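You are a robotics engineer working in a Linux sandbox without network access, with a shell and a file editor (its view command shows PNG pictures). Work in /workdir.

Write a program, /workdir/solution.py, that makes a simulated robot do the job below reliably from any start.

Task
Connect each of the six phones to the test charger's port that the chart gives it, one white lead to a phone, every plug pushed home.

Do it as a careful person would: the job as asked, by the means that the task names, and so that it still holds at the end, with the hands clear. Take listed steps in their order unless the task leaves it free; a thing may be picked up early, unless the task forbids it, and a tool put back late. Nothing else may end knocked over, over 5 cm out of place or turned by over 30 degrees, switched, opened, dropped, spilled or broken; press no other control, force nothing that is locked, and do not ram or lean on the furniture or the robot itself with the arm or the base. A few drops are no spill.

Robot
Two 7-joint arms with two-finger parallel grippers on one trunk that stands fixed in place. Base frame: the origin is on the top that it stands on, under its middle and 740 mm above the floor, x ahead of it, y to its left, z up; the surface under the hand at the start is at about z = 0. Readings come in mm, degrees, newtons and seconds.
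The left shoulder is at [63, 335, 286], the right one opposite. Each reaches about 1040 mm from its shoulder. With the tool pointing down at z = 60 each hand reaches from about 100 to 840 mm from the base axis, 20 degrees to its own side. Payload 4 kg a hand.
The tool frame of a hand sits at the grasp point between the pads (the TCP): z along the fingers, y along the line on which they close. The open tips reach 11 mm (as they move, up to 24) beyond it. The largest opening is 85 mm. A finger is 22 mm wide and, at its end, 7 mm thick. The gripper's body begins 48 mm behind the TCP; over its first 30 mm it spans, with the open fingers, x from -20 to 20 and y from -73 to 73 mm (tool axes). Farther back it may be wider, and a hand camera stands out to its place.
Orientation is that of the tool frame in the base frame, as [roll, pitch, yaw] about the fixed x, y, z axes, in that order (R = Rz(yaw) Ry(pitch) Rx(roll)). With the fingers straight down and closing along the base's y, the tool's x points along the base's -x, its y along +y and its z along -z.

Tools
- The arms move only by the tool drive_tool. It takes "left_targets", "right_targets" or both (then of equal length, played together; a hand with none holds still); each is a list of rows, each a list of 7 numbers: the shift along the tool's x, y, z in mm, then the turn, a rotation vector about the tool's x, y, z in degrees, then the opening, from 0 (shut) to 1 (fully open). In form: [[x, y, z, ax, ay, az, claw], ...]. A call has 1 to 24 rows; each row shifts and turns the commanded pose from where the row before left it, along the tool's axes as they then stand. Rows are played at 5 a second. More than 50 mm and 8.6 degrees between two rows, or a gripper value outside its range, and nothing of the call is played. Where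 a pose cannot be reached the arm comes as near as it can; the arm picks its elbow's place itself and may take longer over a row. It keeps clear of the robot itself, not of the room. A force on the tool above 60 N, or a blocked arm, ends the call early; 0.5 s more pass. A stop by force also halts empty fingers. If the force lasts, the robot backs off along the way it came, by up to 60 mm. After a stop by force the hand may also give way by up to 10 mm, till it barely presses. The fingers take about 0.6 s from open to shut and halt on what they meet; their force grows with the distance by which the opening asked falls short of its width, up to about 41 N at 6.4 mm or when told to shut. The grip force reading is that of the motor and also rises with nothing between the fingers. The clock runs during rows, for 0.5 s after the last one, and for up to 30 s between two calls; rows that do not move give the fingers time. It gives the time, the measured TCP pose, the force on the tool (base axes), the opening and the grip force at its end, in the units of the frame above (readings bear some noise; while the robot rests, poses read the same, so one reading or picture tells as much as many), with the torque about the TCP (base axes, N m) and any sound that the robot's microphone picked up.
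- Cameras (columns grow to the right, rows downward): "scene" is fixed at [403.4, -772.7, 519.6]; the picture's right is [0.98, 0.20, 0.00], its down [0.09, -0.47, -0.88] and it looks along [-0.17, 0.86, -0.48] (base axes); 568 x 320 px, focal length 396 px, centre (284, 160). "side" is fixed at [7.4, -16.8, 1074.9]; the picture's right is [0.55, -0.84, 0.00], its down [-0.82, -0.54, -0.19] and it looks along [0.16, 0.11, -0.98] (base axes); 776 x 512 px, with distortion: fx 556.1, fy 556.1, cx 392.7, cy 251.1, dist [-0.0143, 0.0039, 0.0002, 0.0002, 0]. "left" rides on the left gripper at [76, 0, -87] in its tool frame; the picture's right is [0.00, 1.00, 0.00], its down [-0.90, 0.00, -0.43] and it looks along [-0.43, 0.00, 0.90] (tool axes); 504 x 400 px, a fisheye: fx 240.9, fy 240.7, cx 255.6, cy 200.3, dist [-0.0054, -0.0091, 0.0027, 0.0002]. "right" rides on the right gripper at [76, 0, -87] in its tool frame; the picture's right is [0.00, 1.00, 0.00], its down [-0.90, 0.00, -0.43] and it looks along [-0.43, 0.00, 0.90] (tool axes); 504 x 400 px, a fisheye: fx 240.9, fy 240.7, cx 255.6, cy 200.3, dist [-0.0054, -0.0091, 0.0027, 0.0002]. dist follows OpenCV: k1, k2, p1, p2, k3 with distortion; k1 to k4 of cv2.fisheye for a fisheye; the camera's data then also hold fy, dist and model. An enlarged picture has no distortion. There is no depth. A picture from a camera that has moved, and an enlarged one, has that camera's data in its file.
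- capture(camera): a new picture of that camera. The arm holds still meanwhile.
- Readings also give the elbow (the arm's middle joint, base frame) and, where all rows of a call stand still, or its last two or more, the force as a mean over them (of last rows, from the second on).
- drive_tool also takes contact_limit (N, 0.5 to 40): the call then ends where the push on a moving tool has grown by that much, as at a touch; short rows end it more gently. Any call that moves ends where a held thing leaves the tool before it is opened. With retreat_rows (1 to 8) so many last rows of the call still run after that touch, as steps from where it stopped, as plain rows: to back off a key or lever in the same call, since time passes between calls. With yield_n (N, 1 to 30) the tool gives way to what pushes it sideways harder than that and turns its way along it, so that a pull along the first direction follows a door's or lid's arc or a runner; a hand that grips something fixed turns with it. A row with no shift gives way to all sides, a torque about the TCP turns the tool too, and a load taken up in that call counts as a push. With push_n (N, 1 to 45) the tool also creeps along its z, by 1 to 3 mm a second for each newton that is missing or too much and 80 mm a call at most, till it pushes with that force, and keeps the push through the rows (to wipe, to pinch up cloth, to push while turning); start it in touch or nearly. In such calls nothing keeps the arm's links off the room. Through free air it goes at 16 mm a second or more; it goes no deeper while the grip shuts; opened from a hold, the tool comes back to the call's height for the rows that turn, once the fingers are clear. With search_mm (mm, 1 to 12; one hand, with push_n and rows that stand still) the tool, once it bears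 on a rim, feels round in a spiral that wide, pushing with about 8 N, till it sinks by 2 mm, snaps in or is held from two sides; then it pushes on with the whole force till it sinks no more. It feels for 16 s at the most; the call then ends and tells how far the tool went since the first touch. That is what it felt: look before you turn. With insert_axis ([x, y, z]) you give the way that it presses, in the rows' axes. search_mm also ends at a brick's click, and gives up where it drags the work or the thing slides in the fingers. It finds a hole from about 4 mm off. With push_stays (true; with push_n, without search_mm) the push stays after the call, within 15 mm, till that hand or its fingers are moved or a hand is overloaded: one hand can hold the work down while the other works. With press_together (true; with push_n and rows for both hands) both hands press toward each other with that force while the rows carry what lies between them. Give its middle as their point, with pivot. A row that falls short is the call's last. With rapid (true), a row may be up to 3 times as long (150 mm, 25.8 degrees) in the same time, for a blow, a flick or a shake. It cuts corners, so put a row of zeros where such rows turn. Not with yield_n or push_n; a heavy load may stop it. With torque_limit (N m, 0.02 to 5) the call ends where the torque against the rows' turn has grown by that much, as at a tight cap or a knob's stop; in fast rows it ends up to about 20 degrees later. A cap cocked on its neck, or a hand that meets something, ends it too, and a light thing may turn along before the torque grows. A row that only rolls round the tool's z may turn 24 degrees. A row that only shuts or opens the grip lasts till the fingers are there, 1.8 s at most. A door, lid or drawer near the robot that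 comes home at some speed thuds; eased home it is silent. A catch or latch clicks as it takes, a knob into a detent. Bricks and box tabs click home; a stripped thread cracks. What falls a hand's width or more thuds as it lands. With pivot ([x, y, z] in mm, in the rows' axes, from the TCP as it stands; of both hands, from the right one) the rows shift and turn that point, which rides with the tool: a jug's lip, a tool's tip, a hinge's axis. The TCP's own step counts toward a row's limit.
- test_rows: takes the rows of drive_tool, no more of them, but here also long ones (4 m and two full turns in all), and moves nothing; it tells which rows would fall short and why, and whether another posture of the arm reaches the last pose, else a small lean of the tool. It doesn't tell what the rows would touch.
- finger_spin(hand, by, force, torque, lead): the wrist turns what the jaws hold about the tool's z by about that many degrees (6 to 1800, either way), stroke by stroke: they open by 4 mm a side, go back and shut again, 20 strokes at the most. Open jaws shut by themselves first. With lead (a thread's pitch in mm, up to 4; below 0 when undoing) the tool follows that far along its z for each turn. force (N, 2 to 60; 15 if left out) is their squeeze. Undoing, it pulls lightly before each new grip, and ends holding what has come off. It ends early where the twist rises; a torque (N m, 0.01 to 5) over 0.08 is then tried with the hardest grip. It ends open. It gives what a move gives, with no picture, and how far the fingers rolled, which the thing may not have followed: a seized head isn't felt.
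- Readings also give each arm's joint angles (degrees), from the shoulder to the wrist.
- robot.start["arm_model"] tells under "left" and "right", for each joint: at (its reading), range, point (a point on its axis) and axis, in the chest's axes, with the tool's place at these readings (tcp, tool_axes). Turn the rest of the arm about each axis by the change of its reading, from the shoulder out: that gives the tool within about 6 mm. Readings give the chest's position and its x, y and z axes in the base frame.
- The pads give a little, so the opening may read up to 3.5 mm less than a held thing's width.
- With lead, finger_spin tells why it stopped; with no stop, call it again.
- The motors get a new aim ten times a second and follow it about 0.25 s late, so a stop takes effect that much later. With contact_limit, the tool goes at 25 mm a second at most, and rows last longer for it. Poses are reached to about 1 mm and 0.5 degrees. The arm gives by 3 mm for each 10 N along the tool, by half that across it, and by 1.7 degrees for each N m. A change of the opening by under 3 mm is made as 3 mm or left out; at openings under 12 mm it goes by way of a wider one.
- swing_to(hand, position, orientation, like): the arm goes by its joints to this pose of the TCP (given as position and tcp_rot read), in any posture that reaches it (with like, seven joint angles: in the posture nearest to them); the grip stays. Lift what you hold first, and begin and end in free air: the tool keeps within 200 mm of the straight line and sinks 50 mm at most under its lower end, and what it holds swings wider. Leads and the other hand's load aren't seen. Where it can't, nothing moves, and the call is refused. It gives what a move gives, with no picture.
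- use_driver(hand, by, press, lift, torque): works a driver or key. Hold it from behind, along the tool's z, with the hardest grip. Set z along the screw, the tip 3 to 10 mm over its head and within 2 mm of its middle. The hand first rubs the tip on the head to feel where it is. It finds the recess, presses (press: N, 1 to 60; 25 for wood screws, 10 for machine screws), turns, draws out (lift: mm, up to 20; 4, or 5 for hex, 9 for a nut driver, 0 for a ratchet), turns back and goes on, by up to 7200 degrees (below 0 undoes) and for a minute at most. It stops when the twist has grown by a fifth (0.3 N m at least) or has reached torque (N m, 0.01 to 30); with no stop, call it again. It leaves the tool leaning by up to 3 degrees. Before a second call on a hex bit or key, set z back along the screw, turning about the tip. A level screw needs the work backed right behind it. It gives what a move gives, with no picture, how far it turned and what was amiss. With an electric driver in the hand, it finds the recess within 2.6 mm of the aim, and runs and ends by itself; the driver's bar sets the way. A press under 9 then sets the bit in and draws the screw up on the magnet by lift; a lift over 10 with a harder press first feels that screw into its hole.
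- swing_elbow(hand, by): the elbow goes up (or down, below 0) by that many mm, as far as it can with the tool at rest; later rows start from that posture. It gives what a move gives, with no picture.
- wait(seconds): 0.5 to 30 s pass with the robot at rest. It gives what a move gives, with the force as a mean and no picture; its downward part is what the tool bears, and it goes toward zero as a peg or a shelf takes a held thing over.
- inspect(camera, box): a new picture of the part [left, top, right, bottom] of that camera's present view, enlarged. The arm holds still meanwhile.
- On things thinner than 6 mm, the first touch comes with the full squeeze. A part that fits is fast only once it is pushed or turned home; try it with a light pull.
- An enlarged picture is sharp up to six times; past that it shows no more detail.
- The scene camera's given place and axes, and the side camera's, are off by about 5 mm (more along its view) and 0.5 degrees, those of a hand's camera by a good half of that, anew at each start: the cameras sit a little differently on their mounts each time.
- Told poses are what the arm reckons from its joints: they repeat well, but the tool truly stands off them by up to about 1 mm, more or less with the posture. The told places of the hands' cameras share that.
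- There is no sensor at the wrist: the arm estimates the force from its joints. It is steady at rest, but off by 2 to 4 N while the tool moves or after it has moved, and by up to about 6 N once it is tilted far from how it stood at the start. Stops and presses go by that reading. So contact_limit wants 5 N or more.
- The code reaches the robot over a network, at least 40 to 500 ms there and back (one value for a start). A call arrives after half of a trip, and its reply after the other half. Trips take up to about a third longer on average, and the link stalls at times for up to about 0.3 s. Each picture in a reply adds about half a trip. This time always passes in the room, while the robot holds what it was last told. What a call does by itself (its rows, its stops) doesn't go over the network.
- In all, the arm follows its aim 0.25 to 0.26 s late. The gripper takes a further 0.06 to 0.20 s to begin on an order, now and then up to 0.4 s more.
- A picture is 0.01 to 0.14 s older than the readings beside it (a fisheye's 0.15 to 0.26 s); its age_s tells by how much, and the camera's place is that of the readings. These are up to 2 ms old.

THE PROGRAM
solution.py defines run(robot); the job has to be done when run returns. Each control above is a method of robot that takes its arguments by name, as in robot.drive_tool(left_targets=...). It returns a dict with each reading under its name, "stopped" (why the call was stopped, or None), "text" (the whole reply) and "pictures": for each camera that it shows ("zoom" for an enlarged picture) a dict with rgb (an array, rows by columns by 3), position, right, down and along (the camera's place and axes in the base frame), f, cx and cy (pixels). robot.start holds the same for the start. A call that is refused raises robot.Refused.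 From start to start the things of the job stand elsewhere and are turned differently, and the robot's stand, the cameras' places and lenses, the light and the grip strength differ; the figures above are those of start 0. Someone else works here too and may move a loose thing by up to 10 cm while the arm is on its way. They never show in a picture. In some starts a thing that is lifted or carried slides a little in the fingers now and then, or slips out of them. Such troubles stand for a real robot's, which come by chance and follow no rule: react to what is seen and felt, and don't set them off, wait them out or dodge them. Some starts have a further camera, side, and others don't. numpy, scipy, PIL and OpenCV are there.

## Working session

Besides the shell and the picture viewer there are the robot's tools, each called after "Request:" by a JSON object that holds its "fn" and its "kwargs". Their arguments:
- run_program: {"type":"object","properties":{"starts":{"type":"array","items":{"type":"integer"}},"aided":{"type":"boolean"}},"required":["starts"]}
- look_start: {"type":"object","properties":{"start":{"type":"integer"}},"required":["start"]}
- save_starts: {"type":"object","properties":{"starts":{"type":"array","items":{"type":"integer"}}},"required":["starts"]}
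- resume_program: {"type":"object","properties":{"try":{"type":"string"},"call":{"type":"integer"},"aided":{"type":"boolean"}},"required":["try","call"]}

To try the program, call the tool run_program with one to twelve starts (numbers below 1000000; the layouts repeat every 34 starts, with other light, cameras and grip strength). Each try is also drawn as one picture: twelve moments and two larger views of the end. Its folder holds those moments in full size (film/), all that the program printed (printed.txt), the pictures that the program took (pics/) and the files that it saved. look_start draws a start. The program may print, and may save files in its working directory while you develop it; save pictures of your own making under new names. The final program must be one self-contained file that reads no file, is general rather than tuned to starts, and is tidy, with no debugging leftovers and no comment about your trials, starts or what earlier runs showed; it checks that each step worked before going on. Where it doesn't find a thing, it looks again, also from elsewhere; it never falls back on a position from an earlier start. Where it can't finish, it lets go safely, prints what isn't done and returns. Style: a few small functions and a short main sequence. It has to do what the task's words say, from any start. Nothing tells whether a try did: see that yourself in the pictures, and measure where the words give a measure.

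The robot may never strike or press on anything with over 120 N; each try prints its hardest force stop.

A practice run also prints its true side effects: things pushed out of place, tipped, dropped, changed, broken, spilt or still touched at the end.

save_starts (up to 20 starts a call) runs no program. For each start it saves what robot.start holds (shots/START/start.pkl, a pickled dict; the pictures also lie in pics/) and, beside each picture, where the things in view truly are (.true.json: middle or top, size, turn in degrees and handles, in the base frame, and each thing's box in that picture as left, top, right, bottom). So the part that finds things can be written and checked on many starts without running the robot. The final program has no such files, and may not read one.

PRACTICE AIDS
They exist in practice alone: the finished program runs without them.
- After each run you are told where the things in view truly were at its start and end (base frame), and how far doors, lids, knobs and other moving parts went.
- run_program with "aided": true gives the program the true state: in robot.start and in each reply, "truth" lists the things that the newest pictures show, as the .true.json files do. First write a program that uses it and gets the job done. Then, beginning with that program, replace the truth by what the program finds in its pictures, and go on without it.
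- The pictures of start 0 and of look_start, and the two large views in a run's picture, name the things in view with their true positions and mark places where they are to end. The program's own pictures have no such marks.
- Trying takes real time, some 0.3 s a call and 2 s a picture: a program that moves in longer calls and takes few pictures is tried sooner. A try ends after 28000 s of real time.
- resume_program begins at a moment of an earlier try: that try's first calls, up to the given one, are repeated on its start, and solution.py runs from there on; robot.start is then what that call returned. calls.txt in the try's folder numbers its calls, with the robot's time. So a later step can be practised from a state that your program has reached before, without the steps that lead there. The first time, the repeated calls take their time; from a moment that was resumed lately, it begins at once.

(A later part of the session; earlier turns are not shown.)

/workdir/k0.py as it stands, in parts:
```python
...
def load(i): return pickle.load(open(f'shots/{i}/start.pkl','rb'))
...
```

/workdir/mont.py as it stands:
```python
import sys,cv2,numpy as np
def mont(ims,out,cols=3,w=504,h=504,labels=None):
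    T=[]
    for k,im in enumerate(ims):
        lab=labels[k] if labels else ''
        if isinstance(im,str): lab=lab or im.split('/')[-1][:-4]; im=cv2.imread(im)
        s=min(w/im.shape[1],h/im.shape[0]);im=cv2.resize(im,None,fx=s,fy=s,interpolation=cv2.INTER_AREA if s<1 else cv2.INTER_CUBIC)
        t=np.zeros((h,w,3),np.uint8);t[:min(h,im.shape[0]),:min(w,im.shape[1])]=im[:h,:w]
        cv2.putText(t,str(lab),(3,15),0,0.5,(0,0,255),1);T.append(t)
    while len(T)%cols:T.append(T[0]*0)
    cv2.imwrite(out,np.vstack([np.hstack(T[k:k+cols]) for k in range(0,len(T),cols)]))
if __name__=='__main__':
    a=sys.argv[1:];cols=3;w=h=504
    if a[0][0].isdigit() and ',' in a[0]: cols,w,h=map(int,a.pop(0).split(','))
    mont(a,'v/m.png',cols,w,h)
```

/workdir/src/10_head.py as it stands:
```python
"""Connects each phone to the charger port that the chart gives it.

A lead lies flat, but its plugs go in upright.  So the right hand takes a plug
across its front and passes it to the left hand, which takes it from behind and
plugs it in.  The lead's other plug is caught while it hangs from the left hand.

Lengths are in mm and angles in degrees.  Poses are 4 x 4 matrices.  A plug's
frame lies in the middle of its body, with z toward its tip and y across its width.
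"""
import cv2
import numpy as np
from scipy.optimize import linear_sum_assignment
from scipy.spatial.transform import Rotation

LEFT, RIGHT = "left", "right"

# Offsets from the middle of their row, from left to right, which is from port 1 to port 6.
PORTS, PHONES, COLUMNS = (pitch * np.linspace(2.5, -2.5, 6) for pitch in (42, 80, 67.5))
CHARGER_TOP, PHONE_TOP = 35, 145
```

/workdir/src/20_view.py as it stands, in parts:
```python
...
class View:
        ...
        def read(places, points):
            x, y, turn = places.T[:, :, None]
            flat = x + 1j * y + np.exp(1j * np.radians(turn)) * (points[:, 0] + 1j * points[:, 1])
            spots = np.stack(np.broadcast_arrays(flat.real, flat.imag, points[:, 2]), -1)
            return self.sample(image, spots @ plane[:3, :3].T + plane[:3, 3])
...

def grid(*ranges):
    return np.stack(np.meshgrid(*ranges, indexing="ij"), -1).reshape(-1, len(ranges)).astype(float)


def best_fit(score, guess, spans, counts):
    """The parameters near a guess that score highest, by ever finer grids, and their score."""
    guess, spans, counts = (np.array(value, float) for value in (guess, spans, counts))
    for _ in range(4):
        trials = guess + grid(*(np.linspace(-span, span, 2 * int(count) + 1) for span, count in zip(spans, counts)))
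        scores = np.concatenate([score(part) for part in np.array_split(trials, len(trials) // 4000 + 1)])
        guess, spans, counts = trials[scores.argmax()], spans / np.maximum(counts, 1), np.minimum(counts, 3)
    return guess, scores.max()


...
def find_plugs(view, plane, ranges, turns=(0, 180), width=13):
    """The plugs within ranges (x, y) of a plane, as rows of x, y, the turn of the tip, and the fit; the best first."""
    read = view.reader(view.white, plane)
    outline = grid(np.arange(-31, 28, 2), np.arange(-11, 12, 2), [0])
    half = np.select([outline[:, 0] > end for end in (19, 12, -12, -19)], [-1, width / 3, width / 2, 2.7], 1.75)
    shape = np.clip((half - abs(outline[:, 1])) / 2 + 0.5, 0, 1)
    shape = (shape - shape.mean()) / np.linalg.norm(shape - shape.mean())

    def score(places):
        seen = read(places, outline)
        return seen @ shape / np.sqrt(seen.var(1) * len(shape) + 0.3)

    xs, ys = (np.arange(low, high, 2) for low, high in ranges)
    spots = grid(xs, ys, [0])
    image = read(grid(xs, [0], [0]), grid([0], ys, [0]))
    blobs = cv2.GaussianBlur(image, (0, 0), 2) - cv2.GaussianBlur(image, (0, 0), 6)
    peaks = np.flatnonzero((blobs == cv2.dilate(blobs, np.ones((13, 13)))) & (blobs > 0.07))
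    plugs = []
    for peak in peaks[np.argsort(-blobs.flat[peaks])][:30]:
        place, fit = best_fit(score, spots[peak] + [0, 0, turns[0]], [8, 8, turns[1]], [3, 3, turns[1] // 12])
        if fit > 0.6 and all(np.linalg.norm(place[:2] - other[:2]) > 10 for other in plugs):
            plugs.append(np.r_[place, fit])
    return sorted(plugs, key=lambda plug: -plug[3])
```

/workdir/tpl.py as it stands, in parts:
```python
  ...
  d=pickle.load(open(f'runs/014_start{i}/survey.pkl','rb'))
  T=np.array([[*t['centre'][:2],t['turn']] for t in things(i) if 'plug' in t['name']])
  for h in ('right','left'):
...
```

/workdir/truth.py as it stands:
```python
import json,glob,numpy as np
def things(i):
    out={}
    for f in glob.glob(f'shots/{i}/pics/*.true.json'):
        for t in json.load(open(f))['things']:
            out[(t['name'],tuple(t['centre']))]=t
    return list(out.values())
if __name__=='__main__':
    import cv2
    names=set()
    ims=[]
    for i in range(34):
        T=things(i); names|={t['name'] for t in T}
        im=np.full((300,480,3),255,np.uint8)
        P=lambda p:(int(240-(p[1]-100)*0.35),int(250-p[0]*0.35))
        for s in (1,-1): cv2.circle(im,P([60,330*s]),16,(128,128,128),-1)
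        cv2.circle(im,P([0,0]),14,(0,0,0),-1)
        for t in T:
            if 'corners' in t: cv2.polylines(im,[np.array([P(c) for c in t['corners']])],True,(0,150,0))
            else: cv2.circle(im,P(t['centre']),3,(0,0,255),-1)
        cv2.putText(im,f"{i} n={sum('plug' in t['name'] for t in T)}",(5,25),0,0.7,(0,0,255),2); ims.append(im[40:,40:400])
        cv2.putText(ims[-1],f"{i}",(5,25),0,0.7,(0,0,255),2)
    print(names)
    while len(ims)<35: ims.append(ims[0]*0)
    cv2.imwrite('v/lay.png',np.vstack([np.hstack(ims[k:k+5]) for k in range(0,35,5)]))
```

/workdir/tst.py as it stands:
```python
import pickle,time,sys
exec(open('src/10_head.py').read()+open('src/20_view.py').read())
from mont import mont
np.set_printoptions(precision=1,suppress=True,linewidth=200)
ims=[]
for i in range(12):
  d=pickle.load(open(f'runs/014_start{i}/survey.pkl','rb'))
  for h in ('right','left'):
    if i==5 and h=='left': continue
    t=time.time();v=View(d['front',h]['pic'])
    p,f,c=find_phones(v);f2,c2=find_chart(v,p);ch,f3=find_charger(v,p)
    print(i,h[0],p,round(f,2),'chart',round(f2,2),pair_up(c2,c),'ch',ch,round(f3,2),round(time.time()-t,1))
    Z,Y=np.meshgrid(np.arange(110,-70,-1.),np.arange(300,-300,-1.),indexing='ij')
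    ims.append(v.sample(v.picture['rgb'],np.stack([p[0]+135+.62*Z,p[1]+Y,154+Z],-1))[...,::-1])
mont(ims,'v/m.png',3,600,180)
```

View /workdir/v/m.png

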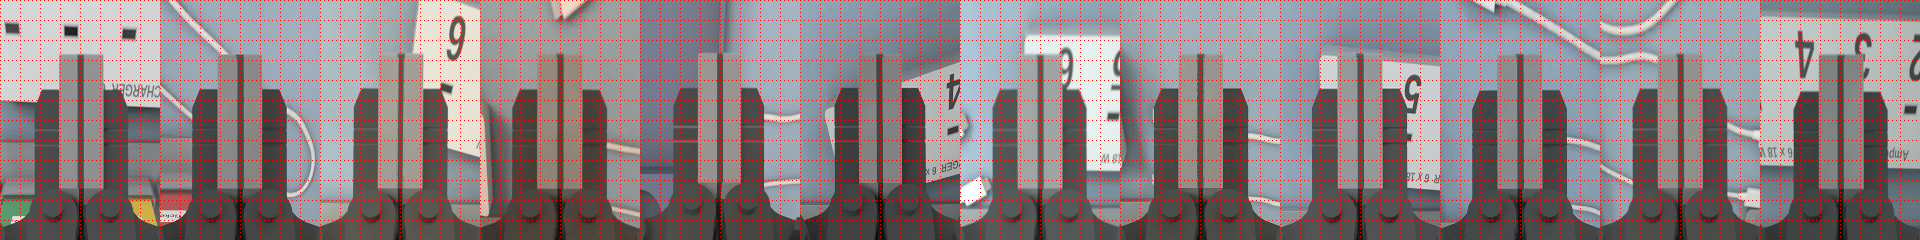

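```bash
cd /workdir && sed -i "s/,t\['turn'\]\]/,t['yaw']]/" tpl.py && python3 tpl.py
```

```text
0 r 2.7 true [0.93 0.93 0.93 0.92 0.92 0.92 0.91 0.91 0.9  0.78] other [] [0.93 0.92 0.6 ]
0 l 2.6 true [0.94 0.94 0.94 0.93 0.9  0.81] other [] [0.65 0.64 0.64 0.61]
1 r 2.7 true [0.91 0.91 0.9  0.9  0.85 0.81] other [] [0.89 0.88 0.71 0.69 0.69 0.68 0.67 0.66 0.64 0.61]
1 l 2.9 true [0.91 0.91 0.9  0.89 0.89 0.89 0.87 0.83] other [] [0.71 0.69 0.69 0.68 0.67 0.67 0.66 0.65 0.65 0.65 0.65 0.64 0.64 0.62 0.62 0.62]
2 r 2.8 true [0.92 0.92 0.91 0.91 0.9  0.9  0.9  0.89 0.88 0.86] other [] [0.86 0.84 0.72 0.7  0.68 0.67 0.66 0.66 0.66 0.65 0.63]
2 l 2.6 true [0.94 0.92 0.91 0.91 0.9  0.89] other [] [0.66 0.64 0.63 0.63 0.62 0.62 0.62]
3 r 2.3 true [0.91 0.9  0.89 0.88] other [] [0.88 0.86 0.68 0.67 0.66 0.66 0.66 0.65 0.64 0.64 0.62]
3 l 2.8 true [0.95 0.95 0.94 0.94 0.93 0.93 0.93 0.93 0.86 0.81] other [] [0.92 0.89 0.67 0.67 0.66 0.65]
4 r 2.9 true [0.9  0.9  0.89 0.88 0.87 0.87 0.85 0.85 0.71] other [] [0.86 0.78 0.69 0.68 0.68 0.68 0.67 0.65 0.65]
4 l 2.4 true [0.95 0.94 0.94 0.93 0.89 0.88] other [] [0.68 0.66 0.64 0.62 0.62 0.6 ]
5 r 2.9 true [0.95 0.94 0.94 0.94 0.93 0.93 0.92 0.85] other [] [0.95 0.95 0.76 0.75 0.75 0.74 0.74 0.72 0.62 0.6 ]
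5 l 2.8 true [0.95 0.95 0.94 0.93 0.89] other [] [0.72 0.71 0.68 0.67 0.66 0.63 0.61]
6 r 2.4 true [0.94 0.94 0.94 0.94 0.93 0.93 0.88 0.84 0.82] other [] [0.92 0.9  0.66 0.64 0.63]
6 l 2.9 true [0.95 0.95 0.92 0.91 0.9  0.69] other [] [0.69 0.65 0.65 0.62 0.62 0.61 0.61 0.6  0.6 ]
7 r 2.8 true [0.94 0.93 0.93 0.92 0.92 0.91 0.9  0.9  0.84 0.75] other [] [0.87 0.77 0.7  0.7  0.68 0.68 0.67 0.63 0.62]
7 l 2.9 true [0.93 0.93 0.91 0.91 0.85 0.74] other [] [0.65 0.63 0.62 0.62 0.62 0.62 0.61 0.61]
8 r 2.9 true [0.93 0.92 0.92 0.92 0.91 0.91 0.91 0.9  0.85 0.83] other [] [0.87 0.85 0.72 0.71 0.71 0.64 0.62 0.61]
8 l 2.5 true [0.92 0.92 0.9  0.89 0.88 0.86] other [] [0.71 0.7  0.7  0.68 0.67 0.67 0.65 0.65 0.65 0.64 0.63 0.62 0.61]
9 r 2.8 true [0.91 0.9  0.9  0.9  0.89 0.87 0.84 0.84 0.83 0.83] other [] [0.85 0.8  0.72 0.7  0.7  0.68 0.68 0.67 0.65 0.63 0.62 0.6 ]
9 l 2.9 true [0.9  0.88 0.88 0.87 0.85 0.83] other [] [0.72 0.69 0.69 0.67 0.66 0.66 0.65 0.65 0.64 0.62 0.62 0.62 0.61]
10 r 2.8 true [0.94 0.94 0.93 0.93 0.93 0.93 0.92 0.9  0.9  0.87] other [] [0.9  0.89 0.63 0.63 0.63 0.62 0.61]
10 l 2.8 true [0.96 0.95 0.94 0.94 0.94 0.94 0.93 0.93 0.92 0.86] other [] [0.68 0.68 0.65 0.65 0.63 0.62 0.62]
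11 r 2.7 true [0.91 0.91 0.9  0.9 ] other [] [0.87 0.81 0.7  0.68 0.68 0.67]
11 l 2.7 true [0.94 0.93 0.93 0.93 0.93 0.92 0.91 0.9  0.9  0.87] other [] [0.86 0.8  0.7  0.69 0.66 0.65 0.63 0.62 0.6 ]
```

View /workdir/v/m.png

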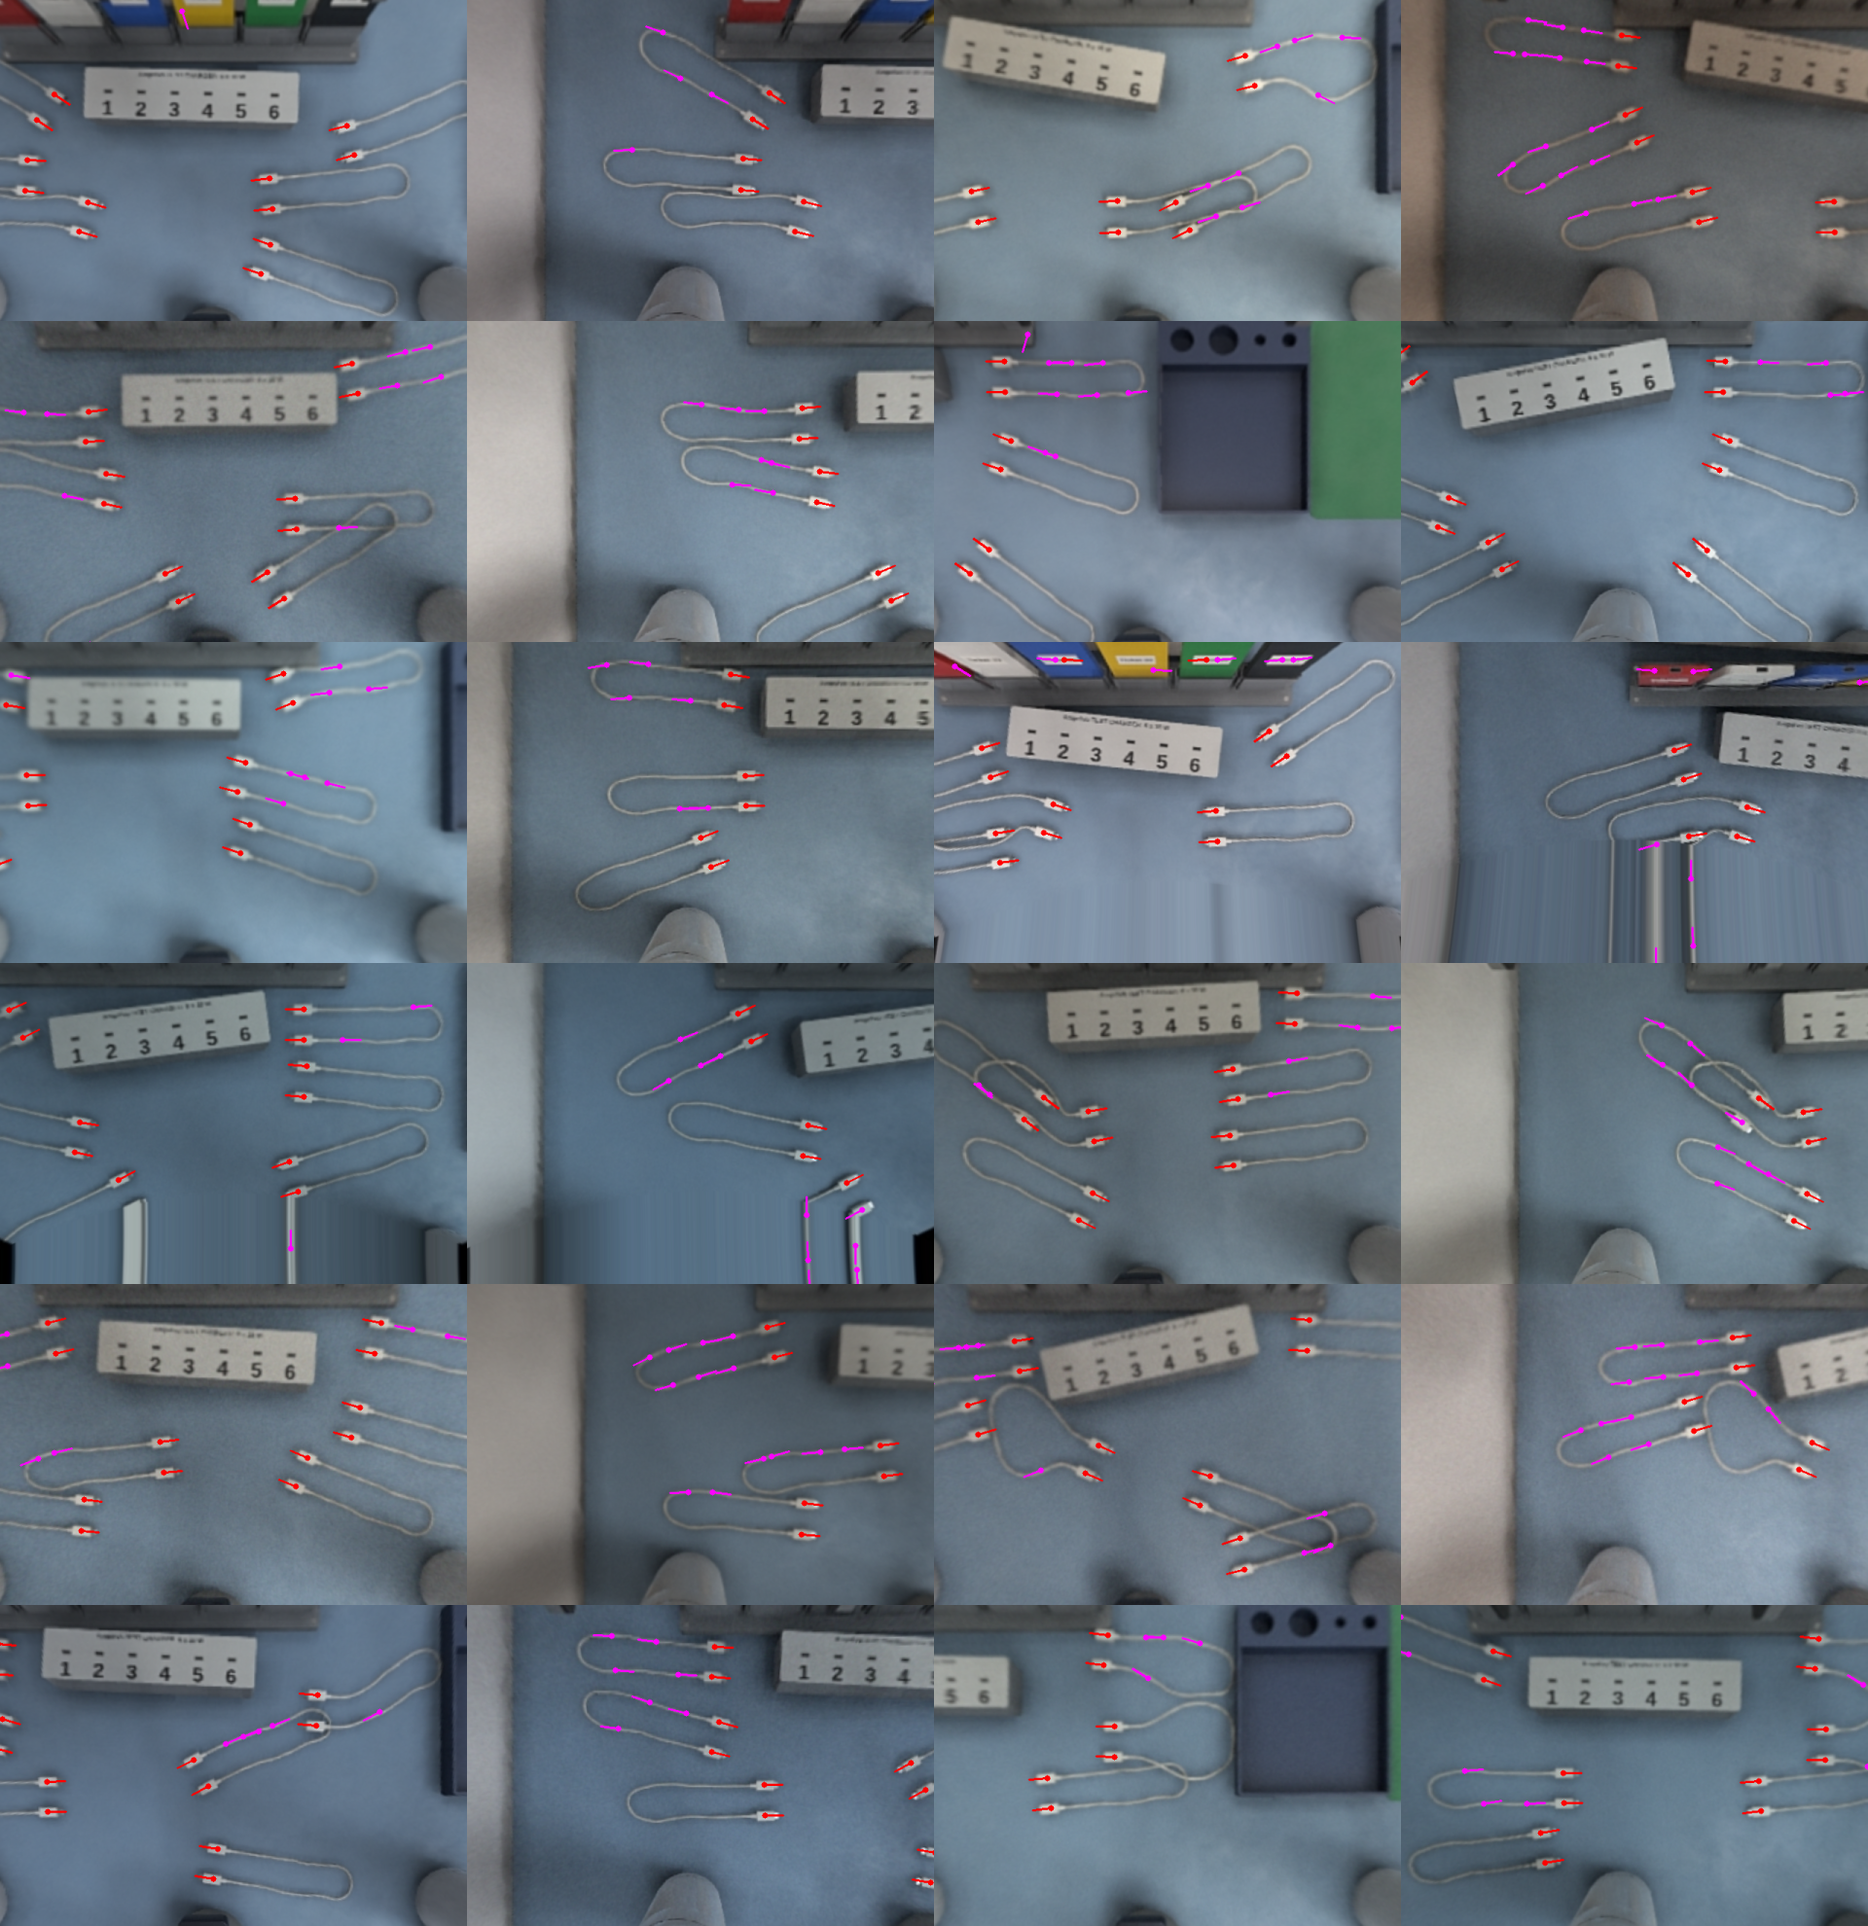

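```bash
cd /workdir && sed -i 's/if fit > 0.6 and/if fit > 0.77 and/; s/(blobs > 0.07)/(blobs > 0.08)/; s/\[:30\]:/[:24]:/' src/20_view.py
cat > src/15_pose.py <<'E'


# ---------------------------------------------------------------- poses

def shift(x=0, y=0, z=0):
    matrix = np.eye(4)
    matrix[:3, 3] = x, y, z
    return matrix


def turn(axes, *angles):
    matrix = np.eye(4)
    matrix[:3, :3] = Rotation.from_euler(axes, angles if len(angles) > 1 else angles[0], degrees=True).as_matrix()
    return matrix


def pose(x, y, z, yaw, pitch=0):
    """A hand with its camera's side toward the bearing yaw, its fingers tilted from straight down toward that side."""
    return shift(x, y, z) @ turn("ZYX", yaw, -pitch, 180)


def steps(start, goals, stride=40):
    """Poses in straight lines from start through the goals, near enough together for one row each."""
    path = []
    for goal in goals:
        way = goal[:3, 3] - start[:3, 3]
        twist = Rotation.from_matrix(start[:3, :3].T @ goal[:3, :3]).as_rotvec()
        count = int(np.ceil(max(np.linalg.norm(way) / stride, np.degrees(np.linalg.norm(twist)) / 7, 1e-3)))
        for part in np.arange(1, count + 1) / count:
            path.append(shift(*way * part) @ start)
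            path[-1][:3, :3] = start[:3, :3] @ Rotation.from_rotvec(twist * part).as_matrix()
        start = goal
    return path


def grid(*ranges):
    return np.stack(np.meshgrid(*ranges, indexing="ij"), -1).reshape(-1, len(ranges)).astype(float)
E
python3 - <<'E'
s=open('/workdir/src/20_view.py').read()
a=s.index('def grid');b=s.index('def best_fit')
open('/workdir/src/20_view.py','w').write(s[:a]+s[b:])
E
cat > src/30_arm.py <<'E'


# ---------------------------------------------------------------- postures

UPPER_ARM, FOREARM, HAND = 421, 314.5, 309.5
SHOULDER = {LEFT: np.array([60, 335, 286]), RIGHT: np.array([60, -335, 286])}
SENSE = {LEFT: np.array([-1, 1, 1, 1, 1, 1, 1]), RIGHT: np.array([1, 1, -1, 1, -1, 1, -1])}
JOINT_LIMITS = np.array([175, 126, 175, 145, 175, 117, 175])
JOINT_MARGINS = np.array([10, 10, 10, 3, 10, 6, 10])
# Balls (x, y, z, radius) in the tool frame that enclose the wrist, the hand and its camera.
HAND_BALLS = np.array([[0, 0, -255, 47], [0, 0, -200, 47], [0, 0, -150, 47], [0, 0, -105, 45], [-30, 0, -100, 27],
                       [50, 0, -98, 27], [78, 0, -98, 27], [0, 45, -65, 24], [0, -45, -65, 24], [0, 0, -15, 22]])


def chain(side, joints):
    """For postures in rows: the joints' places and axes, and the tool's place and axes."""
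    place, axes = np.tile(SHOULDER[side], (len(joints), 1)), np.tile(np.eye(3), (len(joints), 1, 1))
    places, hinges = [], []
    for joint, length in enumerate((0, 0, UPPER_ARM, 0, FOREARM, 0, HAND)):
        hinge = np.eye(3)[2 - joint % 2] * SENSE[side][joint]
        places.append(place)
        hinges.append(axes @ hinge)
        axes = axes @ Rotation.from_rotvec(joints[:, joint, None] * hinge, degrees=True).as_matrix()
        place = place + length * axes[:, :, 2]
    return np.stack(places, 1), np.stack(hinges, 1), place, axes * [-1, -1, 1]


def postures(side, goal):
    """Joint angles that put the tool at a pose, for all the places of the elbow."""
    wrist = goal[:3, 3] - HAND * goal[:3, 2] - SHOULDER[side]
    reach = np.linalg.norm(wrist)
    if not UPPER_ARM - FOREARM < reach < UPPER_ARM + FOREARM:
        return np.zeros((0, 7))
    along = (UPPER_ARM ** 2 + reach ** 2 - FOREARM ** 2) / (2 * reach)
    up = np.cross(np.cross(wrist, [0, 0, 1]), wrist)
    up *= np.sqrt(UPPER_ARM ** 2 - along ** 2) / np.linalg.norm(up)
    swivels = Rotation.from_rotvec(np.outer(np.arange(-88, 90, 5), wrist / reach), degrees=True)
    upper = (wrist * along / reach + swivels.apply(up)) / UPPER_ARM
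    lower = (wrist - upper * UPPER_ARM) / FOREARM
    bend = np.arccos(upper[0] @ lower[0])
    hinge = np.cross(upper, lower) / np.sin(bend)
    frames = [Rotation.from_matrix(np.stack([np.cross(hinge, link), hinge, link], -1)) for link in (upper, lower)]
    last = frames[1].inv() * Rotation.from_matrix(goal[:3, :3] * [-1, -1, 1])
    angles = np.degrees(np.c_[frames[0].as_euler("ZYZ"), np.full(len(upper), bend), last.as_euler("ZYZ")])
    for first in (0, 4):
        flipped = angles.copy()
        flipped[:, first:first + 3] = angles[:, first:first + 3] * [1, -1, 1] + [180, 0, 180]
        angles = np.vstack([angles, flipped])
    angles = (angles * SENSE[side] + 180) % 360 - 180
    return angles[(abs(angles) < JOINT_LIMITS - JOINT_MARGINS).all(1)]


def follow(side, joints, goal):
    """Where postures come to when the tool takes a short step to a pose, moving the joints least."""
    for _ in range(3):
        places, hinges, place, axes = chain(side, joints)
        error = np.c_[goal[:3, 3] - place, 1000 * Rotation.from_matrix(goal[:3, :3] @ axes.swapaxes(1, 2)).as_rotvec()]
        rates = np.concatenate([np.cross(hinges, place[:, None] - places), 1000 * hinges], 2)
        change = rates @ np.linalg.solve(rates.swapaxes(1, 2) @ rates + 10 * np.eye(6), error[..., None])
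        joints = joints + np.degrees(change[..., 0])
    return joints, (np.linalg.norm(error, axis=1) < 3) & (abs(joints) < JOINT_LIMITS - JOINT_MARGINS).all(1)


def balls(side, joints):
    """For postures in rows, the middles of balls that enclose the arm; and their radii."""
    places, _, place, axes = chain(side, joints)
    links = [places[:, a] + (places[:, b] - places[:, a]) * part for a, b in ((0, 3), (3, 4)) for part in np.arange(2, 9) / 8]
    hand = place[:, None] + HAND_BALLS[:, :3] @ axes.swapaxes(1, 2)
    return np.concatenate([np.stack(links, 1), hand], 1), np.r_[np.full(len(links), 52), HAND_BALLS[:, 3]]


def furniture(phones, charger):
    """Boxes (lowest corner, highest corner) that the arms have to keep out of."""
    (x, y), far = phones[:2], 3000
    return np.array([
        [[-far, -far, -far], [far, far, -20]],  # table
        [[-far, y + 475, -far], [far, far, far]],  # left wall
        [[-far, -far, -far], [-190, far, far]],  # behind the robot
        [[x + 270, -far, -far], [far, far, far]],  # front wall
        [[x + 100, y - 280, 0], [far, y + 280, 270]],  # chart
        [[x + 20, -far, 0], [far, y - 280, 150]],  # bottles and cards
        [[x - 6, y - 235, 0], [x + 6, y + 235, PHONE_TOP]],
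        [[charger[0] - 45, charger[1] - 140, 0], [charger[0] + 45, charger[1] + 140, CHARGER_TOP]],
        [[-100, -30, 0], [85, 30, 75]], [[-100, -30, 0], [25, 30, 1100]],  # the camera's pole
        [[20, 290, 0], [100, 370, 330]], [[20, -370, 0], [100, -290, 330]]])  # the arms' bases


def plan(side, joints, goals, boxes, other):
    """Postures for the first goal from which the arm can go straight on through the rest; the best first."""
    def gaps(joints):
        middles, radii = balls(side, joints)
        outside = np.maximum(np.maximum(boxes[:, 0] - middles[:, :, None], middles[:, :, None] - boxes[:, 1]), 0)
        apart = np.linalg.norm(middles[:, :, None] - other[0], axis=3) - other[1]
        return np.linalg.norm(outside, axis=3).min(2) - radii, apart.min(2) - radii

    def crowding(joints):
        return sum((np.maximum(50 - gap, 0) ** 2).sum(1) for gap in gaps(joints)) / 100

    starts = ends = postures(side, goals[0])
    if not len(starts):
        return []
    possible, crowded = np.ones(len(starts), bool), np.zeros(len(starts))
    for step in steps(goals[0], goals):
        ends, reached = follow(side, ends, step)
        possible &= reached & (gaps(ends)[0].min(1) > 0)
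        crowded = np.maximum(crowded, crowding(ends) + np.maximum(abs(ends) - JOINT_LIMITS + 25, 0).sum(1) * 2)
    here, swung = chain(side, joints[None])[2][0], np.zeros(len(starts))
    for part in np.linspace(0.05, 0.95, 16):
        between = joints + (starts - joints) * part
        astray = np.linalg.norm(chain(side, between)[2] - here - (goals[0][:3, 3] - here) * part, axis=1)
        swung = np.maximum(swung, crowding(between) + (astray / 20) ** 2 + 100 * np.maximum(-gaps(between)[0].min(1), 0))
    elbows = chain(side, starts)[0][:, 3, 2]
    costs = crowded + swung + abs(starts - joints).max(1) / 3 + (elbows.max() - elbows) / 5
    return [(costs[index], starts[index]) for index in np.argsort(costs) if possible[index]]
E
cat > tplan.py <<'E'
import pickle,time,sys,glob
exec(''.join(open(f).read() for f in sorted(glob.glob('src/[123]*.py'))))
np.set_printoptions(precision=0,suppress=True,linewidth=200)
s=pickle.load(open('shots/0/start.pkl','rb'))
for h in (LEFT,RIGHT):
    q=np.array(s[h+'_joint angles']);_,_,p,R=chain(h,q[None]);print(p,s[h+'_position'],R[0].round(2).tolist())
    T=pose(*s[h+'_position'],180);Q=postures(h,T);print(len(Q),Q[abs(Q-q).max(1).argmin()],q,abs(chain(h,Q)[2]-T[:3,3]).max(),abs(chain(h,Q)[3]-T[:3,:3]).max())
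E
python3 tplan.py
```

```text
[[472. 406. 335.]] [483.5, 399.7, 330.2] [[-1.0, 0.0, 0.0], [0.0, 1.0, 0.0], [-0.0, 0.0, -1.0]]
103 [  33.   27.   66.   83.  -24.   86. -148.] [  32.   23.   63.   84.  -21.   85. -149.] 5.115907697472721e-13 1.522641923733204e-15
[[460. -58. 271.]] [456.7, -53.5, 271.7] [[-1.0, -0.0, 0.0], [-0.0, 1.0, 0.0], [-0.0, 0.0, -1.0]]
75 [ 27.  26. -14.  80.   6.  75. 139.] [ 26.  26. -14.  80.   6.  75. 140.] 4.831690603168681e-13 1.4170357442882276e-15
```

```bash
cd /workdir && cat > tplan.py <<'E'
import pickle,time,sys,glob
exec(''.join(open(f).read() for f in sorted(glob.glob('src/[123]*.py'))))
from truth import things
np.set_printoptions(precision=0,suppress=True,linewidth=200)
LAY={0:(418,45,332,22,0),2:(468,-5,354,-26,0),3:(468,395,370,402,12),7:(468,-5,393,-15,3),11:(468,295,355,308,-1),5:(418,45,334,37,-6),1:(468,95,373,110,-10)}
i=int(sys.argv[1]);ks=[int(k) for k in sys.argv[2]]
rx,ry,cx,cy,cyaw=LAY[i];boxes=furniture([rx,ry],[cx,cy])
s=pickle.load(open(f'shots/{i}/start.pkl','rb'));Q={h:np.array(s[h+'_joint angles']) for h in (LEFT,RIGHT)}
O={LEFT:RIGHT,RIGHT:LEFT};tot=0
def oth(h):
    m,r=balls(O[h],Q[O[h]][None]);return m[0],r
def gp(h,q):
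    m,r=balls(h,q[None]);out=np.maximum(np.maximum(boxes[:,0]-m[:,:,None],m[:,:,None]-boxes[:,1]),0);o=oth(h)
    g=np.linalg.norm(out,axis=3)[0]-r[:,None]
    return g.min(),g.min(0).argmin(),((np.linalg.norm(m[:,:,None]-o[0],axis=3)-o[1]).min(2)-r).min()
def tool(h):
    _,_,p,R=chain(h,Q[h][None]);T=np.eye(4);T[:3,:3]=R[0];T[:3,3]=p[0];return T
def sw(name,h,*goals):
    global tot
    t=time.time();P=plan(h,Q[h],goals,boxes,oth(h))
    if not P: print(name,h[0],'NONE');return False
    c,q=P[0];path=[Q[h]+(q-Q[h])*f for f in np.linspace(0,1,21)];G=np.array([gp(h,x) for x in path]);pp=chain(h,np.array(path))[2]
    dev=np.linalg.norm(pp-np.linspace(pp[0],pp[-1],21),axis=1).max();sink=min(pp[0,2],pp[-1,2])-pp[:,2].min();T=abs(q-Q[h]).max()/20+.8;tot+=T
    print(f'{name:8s}',h[0],f'n{len(P):3d} c{c:5.0f} T{T:3.0f} dev{dev:4.0f} sink{sink:3.0f} room{G[:,0].min():4.0f}({G[G[:,0].argmin(),1]:.0f}) arm{G[:,2].min():4.0f}',q,chain(h,q[None])[0][0,3]);Q[h]=q;return True
def dr(h,*goals):
    G=[];ok=True
    for st in steps(tool(h),goals):
        q,r=follow(h,Q[h][None],st);Q[h]=q[0];ok&=r[0];G.append(gp(h,Q[h]))
    G=np.array(G)
    if not ok or G[:,0].min()<15 or G[:,2].min()<15: print('   rows',h[0],ok,f'room{G[:,0].min():4.0f}({G[G[:,0].argmin(),1]:.0f}) arm{G[:,2].min():4.0f}',Q[h])
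up=lambda T,z:shift(z=z)@T
inv=np.linalg.inv
HELD=shift(14,0,20.3)@turn('YZ',-90,180)
print(HELD.round(2).tolist())
park=pose(rx+90,335,520,0,45)
sw('park',LEFT,park);sw('front',RIGHT,pose(330,100,300,180,-42))
plugs=[t for t in things(i) if 'plug' in t['name']]
for k in ks:
    j=[1,0,3,2,5,4][k];fy=ry+PHONES[j];port=shift(cx,cy)@turn('Z',cyaw)@shift(y=PORTS[k])
    t=plugs[min(2*k,9)];sgn=1 if t['centre'][1]>ry else -1
    print('--',k,fy,port[:2,3],t['centre'],t['yaw'])
    sw('vantage',RIGHT,pose(230,min(ry+sgn*190,260),220,sgn*90))
    plug=pose(*t['centre'],t['yaw']-sgn*90,90);g=plug@inv(HELD)
    top=g.copy();top[:3,3]=[*(g[:2,3]+np.clip([250,-20]-g[:2,3],-150,150)),400]
    path=[up(g,60),g,up(g,150),top]
    if sw('pick',RIGHT,*path): dr(RIGHT,*path)
    give=pose(265,160,455,90,60)@inv(shift(14,0,20.3));sw('give',RIGHT,give,give@shift(z=-90))
    take=give@HELD@shift(z=-23);hang=pose(310,160,470,0)
    path=[take@shift(25,0,-70),take@shift(25,0,-20),take];sw('take',LEFT,*path);dr(LEFT,*path);dr(RIGHT,give@shift(z=-90))
    ph=pose(rx,fy,PHONE_TOP+37,0);path=[up(ph,60),ph,up(ph,100)]
    sw('hang',LEFT,hang,*path)
    c=pose(265,160,111,90,90);hold=pose(265,fy-16,111,90,90);rp=[c@shift(0,25,-70),c@shift(0,-25,-50),c,hold,hold@shift(z=-150)]
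    sw('catch',RIGHT,*rp);dr(RIGHT,*rp[:-1]);dr(LEFT,*path)
    take=pose(265,fy,148,180);pt=port@pose(0,0,CHARGER_TOP+37,180);path=[take@shift(25,0,-70),take,up(pt,60),pt,up(pt,150)]
    sw('take2',LEFT,*path);dr(LEFT,*path[:2]);dr(RIGHT,rp[-1]);dr(LEFT,*path[2:]);sw('park',LEFT,park)
print(tot)
E
python3 tplan.py 2 04; python3 tplan.py 3 15
```

```text
[[-0.0, -0.0, -1.0, 14.0], [0.0, -1.0, 0.0, 0.0], [-1.0, -0.0, 0.0, 20.3], [0.0, 0.0, 0.0, 1.0]]
park     l n 39 c   82 T  7 dev  15 sink  0 room   4(10) arm 260 [-72. -10. -57.  89. -21.  53.  17.] [ 36. 262. 700.]
front    r n 16 c  564 T  6 dev 179 sink  0 room  -6(11) arm 129 [ -86.  -23. -162.   95.   40.   60.   82.] [  47. -170.  673.]
-- 0 115.0 [354.  79.] [89.0, 46.0, 4.0] 25.0
vantage r NONE
pick r NONE
give     r n 46 c   77 T  4 dev  58 sink  0 room   1(11) arm 129 [ -40.   18. -104.  110.  -28.   24.   54.] [ 161. -419.  686.]
take     l n 14 c   99 T  4 dev  38 sink  5 room   7(10) arm  54 [ -7. -12.  -4.  80. -33. 110.  81.] [-26. 325. 698.]
   rows l True room   6(10) arm  16 [ -6. -15.  -6.  95. -32.  98.  86.]
   rows r True room   1(11) arm  37 [ -68.   24. -127.  109.  -22.   37.   48.]
hang l NONE
catch    r n 22 c 1606 T 11 dev 154 sink  0 room -14(11) arm  88 [  18.   77.  -10.  133. -112.   91. -149.] [ 451. -211.  381.]
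   rows r True room   0(11) arm 272 [  20.   79.  -12.  135. -115.   93. -144.]
   rows l True room  -3(10) arm 151 [ 10.  24. -28.  83.  11.  76. -39.]
take2    l n  2 c  850 T  5 dev  94 sink 20 room  -6(10) arm  30 [  -4.   62. -121.  121.   50.   98.   52.] [431. 361. 483.]
   rows l True room   1(10) arm  17 [  -4.   70. -113.  126.   61.   95.   53.]
   rows r True room   8(11) arm  42 [   1.   82.    8.  140.  -84.   95. -137.]
   rows l True room   5(10) arm  90 [  -5.   68. -114.  104.   62.  106.   72.]
park     l n 39 c  793 T  7 dev 185 sink 35 room  -6(10) arm 139 [21. -5. 19. 89.  4. 51. -3.] [ 27. 348. 705.]
-- 4 -205.0 [354. -89.] [188.0, -115.0, 4.0] 3.0
vantage  r n 36 c  777 T  5 dev 153 sink  0 room  -6(11) arm 379 [  -9.   -8.  -43.  129.   -6.   57. -120.] [   3. -326.  703.]
pick r NONE
give     r n 46 c  107 T 11 dev  33 sink  0 room   8(11) arm 226 [ 89.  -2.  43. 110. -64.  41.  84.] [  60. -349.  707.]
take     l n 14 c   94 T  5 dev  32 sink 14 room   7(10) arm  54 [ 19. -12.  14.  80. -28. 107.  74.] [-25. 365. 697.]
   rows l True room   6(10) arm  16 [ 20. -15.  11.  95. -27.  94.  78.]
   rows r True room   6(11) arm  37 [ 85. -14.  41. 109. -46.  46.  70.]
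hang l NONE
catch    r n  1 c 5614 T  6 dev 354 sink196 room -46(7) arm  70 [-15.  95. -47. 133.  65. -45.  52.] [ 466. -441.  249.]
   rows r True room   0(11) arm 272 [-56.  76. -14. 129. 138. -63.   5.]
   rows l False room -21(10) arm 151 [ 52.  62.  -9.   9.   8. 109. -54.]
take2 l NONE
   rows l False room -21(10) arm  17 [  81.   46.   23.   71.  -18.   67. -237.]
   rows r True room   1(11) arm  42 [-64.  71.  -6. 109. 152. -88.  -6.]
   rows l False room -13(10) arm 147 [  70.   34.   26.   79.  -15.   71. -224.]
park     l n 39 c  705 T 14 dev 129 sink  0 room  -7(10) arm 274 [-97. -23. -62.  89. -46.  64.  36.] [ 81. 169. 672.]
85.61131198028222
[[-0.0, -0.0, -1.0, 14.0], [0.0, -1.0, 0.0, 0.0], [-1.0, -0.0, 0.0, 20.3], [0.0, 0.0, 0.0, 1.0]]
park     l n 59 c   94 T  6 dev 103 sink  0 room   9(10) arm 234 [48. -6. 41. 89. 10. 52. -8.] [ 28. 370. 704.]
front    r n 16 c   68 T  3 dev  28 sink 13 room   0(11) arm 177 [94. 23. 18. 95. 40. 60. 82.] [  47. -170.  673.]
-- 1 595.0 [357. 464.] [189.0, 578.0, 4.0] -21.0
vantage r NONE
pick r NONE
give     r n 46 c   77 T  4 dev  58 sink  0 room   1(11) arm 171 [140. -18.  76. 110. -28.  24.  54.] [ 161. -419.  686.]
take     l n 28 c   91 T  5 dev  34 sink 13 room   6(10) arm  54 [ 42. -14.  27.  80. -23. 104.  68.] [-18. 404. 694.]
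   rows l True room   5(10) arm  16 [ 41. -17.  24.  95. -22.  90.  71.]
   rows r True room   1(11) arm  37 [112. -24.  53. 109. -22.  37.  48.]
hang l NONE
catch r NONE
   rows r False room -16(11) arm  89 [ 230. -114.   70.   52.   33.   -8.   88.]
   rows l True room  -6(10) arm 148 [  1.  35.  59.  79. -29.  83.  57.]
take2 l NONE
   rows l False room  -5(10) arm  17 [-31.  18.  26. 121. -11.  43. 244.]
   rows r False room -15(11) arm  42 [ 207. -115.   89.   89.   24.  -26.   92.]
   rows l False room  -2(10) arm  21 [  2.   9.  29. 115.  -5.  57. 198.]
park     l n 59 c  100 T 10 dev  41 sink  0 room   7(10) arm 115 [-72. -10. -57.  89. -21.  53.  17.] [ 36. 262. 700.]
-- 5 275.0 [392. 299.] [307.0, 183.0, 4.0] -20.0
vantage r NONE
pick r NONE
give     r n 46 c  901 T  7 dev 166 sink  0 room  -7(11) arm 152 [139.   9. 104. 110. -74.  54.  90.] [  11. -292.  702.]
take     l n 28 c   99 T  4 dev  38 sink  5 room   7(10) arm  54 [ -7. -12.  -4.  80. -33. 110.  81.] [-26. 325. 698.]
   rows l True room   6(10) arm  16 [ -6. -15.  -6.  95. -32.  98.  86.]
   rows r True room   5(11) arm  37 [148.  17. 134. 109. -73.  77.  90.]
hang l NONE
catch    r n 18 c 2224 T 13 dev 214 sink 92 room -19(11) arm  56 [   7.   80.  -22.  133. -111.   78. -144.] [ 472. -287.  358.]
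   rows r True room   1(11) arm 250 [  26.   80.  -37.  118. -134.   71. -146.]
   rows l True room  -3(4) arm 151 [ -5.  16. -18.  93.   5.  72. -14.]
take2 l NONE
   rows l False room   6(10) arm  17 [   1.    3.  -16.  139.    1.   38. -198.]
   rows r True room   4(11) arm  42 [  11.   82.  -25.  134. -116.   79. -138.]
   rows l False room  -2(10) arm 130 [  -4.   10.  -12.  113.    2.   57. -201.]
park     l n 59 c   99 T 10 dev  25 sink  0 room   7(10) arm 228 [ 73. -11.  58.  89.  22.  54. -18.] [ 37. 412. 699.]
61.34261067683828
```

```bash
cd /workdir && python3 - <<'E'
s=open('/workdir/src/30_arm.py').read()
s=s.replace("""[[-100, -30, 0], [25, 30, 1100]],  # the camera's pole
        [[20, 290, 0], [100, 370, 330]], [[20, -370, 0], [100, -290, 330]]])  # the arms' bases""","""[[-100, -30, 0], [25, 30, 1100]]])  # the camera's pole""")
s=s.replace("""    def gaps(joints):
        middles, radii = balls(side, joints)
""","""    other = np.vstack([other[0], grid([60], [-SHOULDER[side][1]], range(0, 300, 55))]), np.r_[other[1], [48] * 6]

    def gaps(joints):
        middles, radii = balls(side, joints)
""")
open('/workdir/src/30_arm.py','w').write(s)
E
python3 tplan.py 2 04; python3 tplan.py 3 15
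```

```text
[[-0.0, -0.0, -1.0, 14.0], [0.0, -1.0, 0.0, 0.0], [-1.0, -0.0, 0.0, 20.3], [0.0, 0.0, 0.0, 1.0]]
park     l n 75 c   43 T  7 dev  18 sink  0 room  54(1) arm 260 [-79. -13. -61.  89. -26.  55.  21.] [ 42. 242. 696.]
front    r n 82 c   34 T  5 dev  43 sink 20 room  54(4) arm 116 [ 52.  28. -45.  95.  63.  80.  65.] [ 182. -181.  658.]
-- 0 115.0 [354.  79.] [89.0, 46.0, 4.0] 25.0
vantage  r n 60 c   22 T  4 dev  34 sink  0 room 105(9) arm 108 [ 62.  37. -18.  72.  11.  73.  10.] [ 179. -111.  622.]
pick r NONE
give     r n 96 c   33 T  5 dev  51 sink  0 room 122(9) arm 108 [-12.  -2. -54. 110. -68.  45.  86.] [  42. -331.  707.]
take     l n 14 c   65 T  4 dev  40 sink  0 room  66(1) arm  54 [ -7. -12.  -4.  80. -33. 110.  81.] [-26. 325. 698.]
hang l NONE
catch    r n 28 c  157 T 13 dev 110 sink  0 room  23(7) arm  88 [  14.   78.  -14.  133. -112.   87. -147.] [ 460. -237.  375.]
   rows l True room  -3(4) arm 151 [ 10.  24. -28.  83.  11.  76. -39.]
take2    l n 46 c  117 T  8 dev  22 sink  0 room  51(1) arm  68 [-19.  14. -82. 121.  16.  58. 109.] [155. 367. 695.]
park     l n 75 c   43 T  6 dev  58 sink  0 room  47(1) arm 168 [-43.  -6. -38.  89.  -9.  51.   7.] [ 28. 305. 705.]
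-- 4 -205.0 [354. -89.] [188.0, -115.0, 4.0] 3.0
vantage  r n 88 c  101 T  5 dev 143 sink  0 room  37(7) arm 373 [  -9.   -8.  -43.  129.   -6.   57. -120.] [   3. -326.  703.]
pick     r n 21 c   68 T  5 dev  20 sink  0 room  95(8) arm 353 [  68.   20.    8.  137.   -7.   24. -141.] [ 113. -203.  682.]
give     r n 96 c   67 T  9 dev  37 sink  0 room 148(9) arm 222 [148. -28.  71. 110.  11.  22.  19.] [ 227. -441.  657.]
take     l n 14 c   56 T  4 dev  38 sink  8 room  53(1) arm  54 [ 19. -12.  14.  80. -28. 107.  74.] [-25. 365. 697.]
hang l NONE
catch    r n 14 c  191 T  7 dev 164 sink 60 room   5(7) arm -10 [ 10.  79. -18. 133.  69. -82.  35.] [ 466. -262.  368.]
   rows l False room  -3(4) arm 151 [ 52.  62.  -9.   9.   8. 109. -54.]
take2    l n 74 c   73 T  8 dev  28 sink  0 room  83(4) arm  62 [ 59.  41. -26.  66.  17.  76.  97.] [203.  98. 603.]
park     l n 75 c   48 T  6 dev  75 sink  0 room  60(1) arm 261 [-61.  -8. -51.  89. -15.  52.  12.] [ 31. 283. 703.]
94.91755016265097
[[-0.0, -0.0, -1.0, 14.0], [0.0, -1.0, 0.0, 0.0], [-1.0, -0.0, 0.0, 20.3], [0.0, 0.0, 0.0, 1.0]]
park     l n131 c   61 T  6 dev 103 sink  0 room 136(1) arm 234 [48. -6. 41. 89. 10. 52. -8.] [ 28. 370. 704.]
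front    r n 82 c   19 T  3 dev  28 sink 13 room  89(9) arm 177 [94. 23. 18. 95. 40. 60. 82.] [  47. -170.  673.]
-- 1 595.0 [357. 464.] [189.0, 578.0, 4.0] -21.0
vantage  r n 48 c   27 T  5 dev  18 sink  0 room  47(9) arm  84 [ 66.  48. -21.  51.  16.  83.   8.] [189. -49. 567.]
pick r NONE
give     r n 96 c   41 T  5 dev  71 sink  0 room 106(9) arm  99 [-12.  -2. -54. 110. -68.  45.  86.] [  42. -331.  707.]
take     l n 48 c   52 T  4 dev  38 sink  6 room 143(2) arm  54 [ 66. -19.  38.  80. -15. 100.  57.] [  5. 459. 685.]
hang l NONE
catch    r n 22 c  152 T 12 dev 110 sink  0 room  74(0) arm  88 [  -0.   83.  -30.  133. -111.   68. -140.] [ 478. -336.  335.]
   rows l False room  -3(4) arm 148 [  3.  37.  65.  79. -34.  85.  61.]
take2    l n 64 c  198 T  9 dev  26 sink  0 room  82(4) arm  68 [  6.  22.  79. 116. -24.  62. -95.] [214. 320. 678.]
park     l n131 c   42 T  6 dev  38 sink  0 room 118(6) arm 115 [ 90. -19.  63.  89.  38.  60. -30.] [ 61. 471. 685.]
-- 5 275.0 [392. 299.] [307.0, 183.0, 4.0] -20.0
vantage  r n 51 c  100 T  8 dev 127 sink 38 room  49(7) arm 131 [  52.   44.  -44.   67. -150.  -79.   -2.] [ 243. -104.  587.]
pick     r n 38 c   41 T  2 dev   6 sink  0 room  71(7) arm 138 [  40.   61.  -56.   72. -131.  -72.  -26.] [ 342. -101.  493.]
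give     r n 96 c  118 T  9 dev  88 sink 54 room 161(9) arm 208 [ -12.   55. -126.  110. -107.  -52.  147.] [ 400. -404.  525.]
take     l n 48 c   57 T  5 dev  34 sink 14 room 165(2) arm  54 [ 78. -22.  41.  80.  -9.  98.  50.] [ 27. 491. 676.]
hang l NONE
catch    r n 30 c  167 T 15 dev  87 sink  0 room  74(0) arm  52 [  -6.   88.  -37.  133. -112.   59. -136.] [ 478. -381.  304.]
   rows l True room  -3(4) arm 151 [ 49.  24.  59.  93. -21.  75.  13.]
take2    l n 71 c  105 T  6 dev  41 sink  0 room  82(4) arm  68 [ 97. -24.  55. 133.  22.  63. 124.] [ 83. 507. 669.]
park     l n131 c   40 T  6 dev  19 sink  0 room  94(6) arm 228 [ 91.  18. 117.  89. -37.  59.  29.] [ 59. 203. 686.]
101.02372299885471
```

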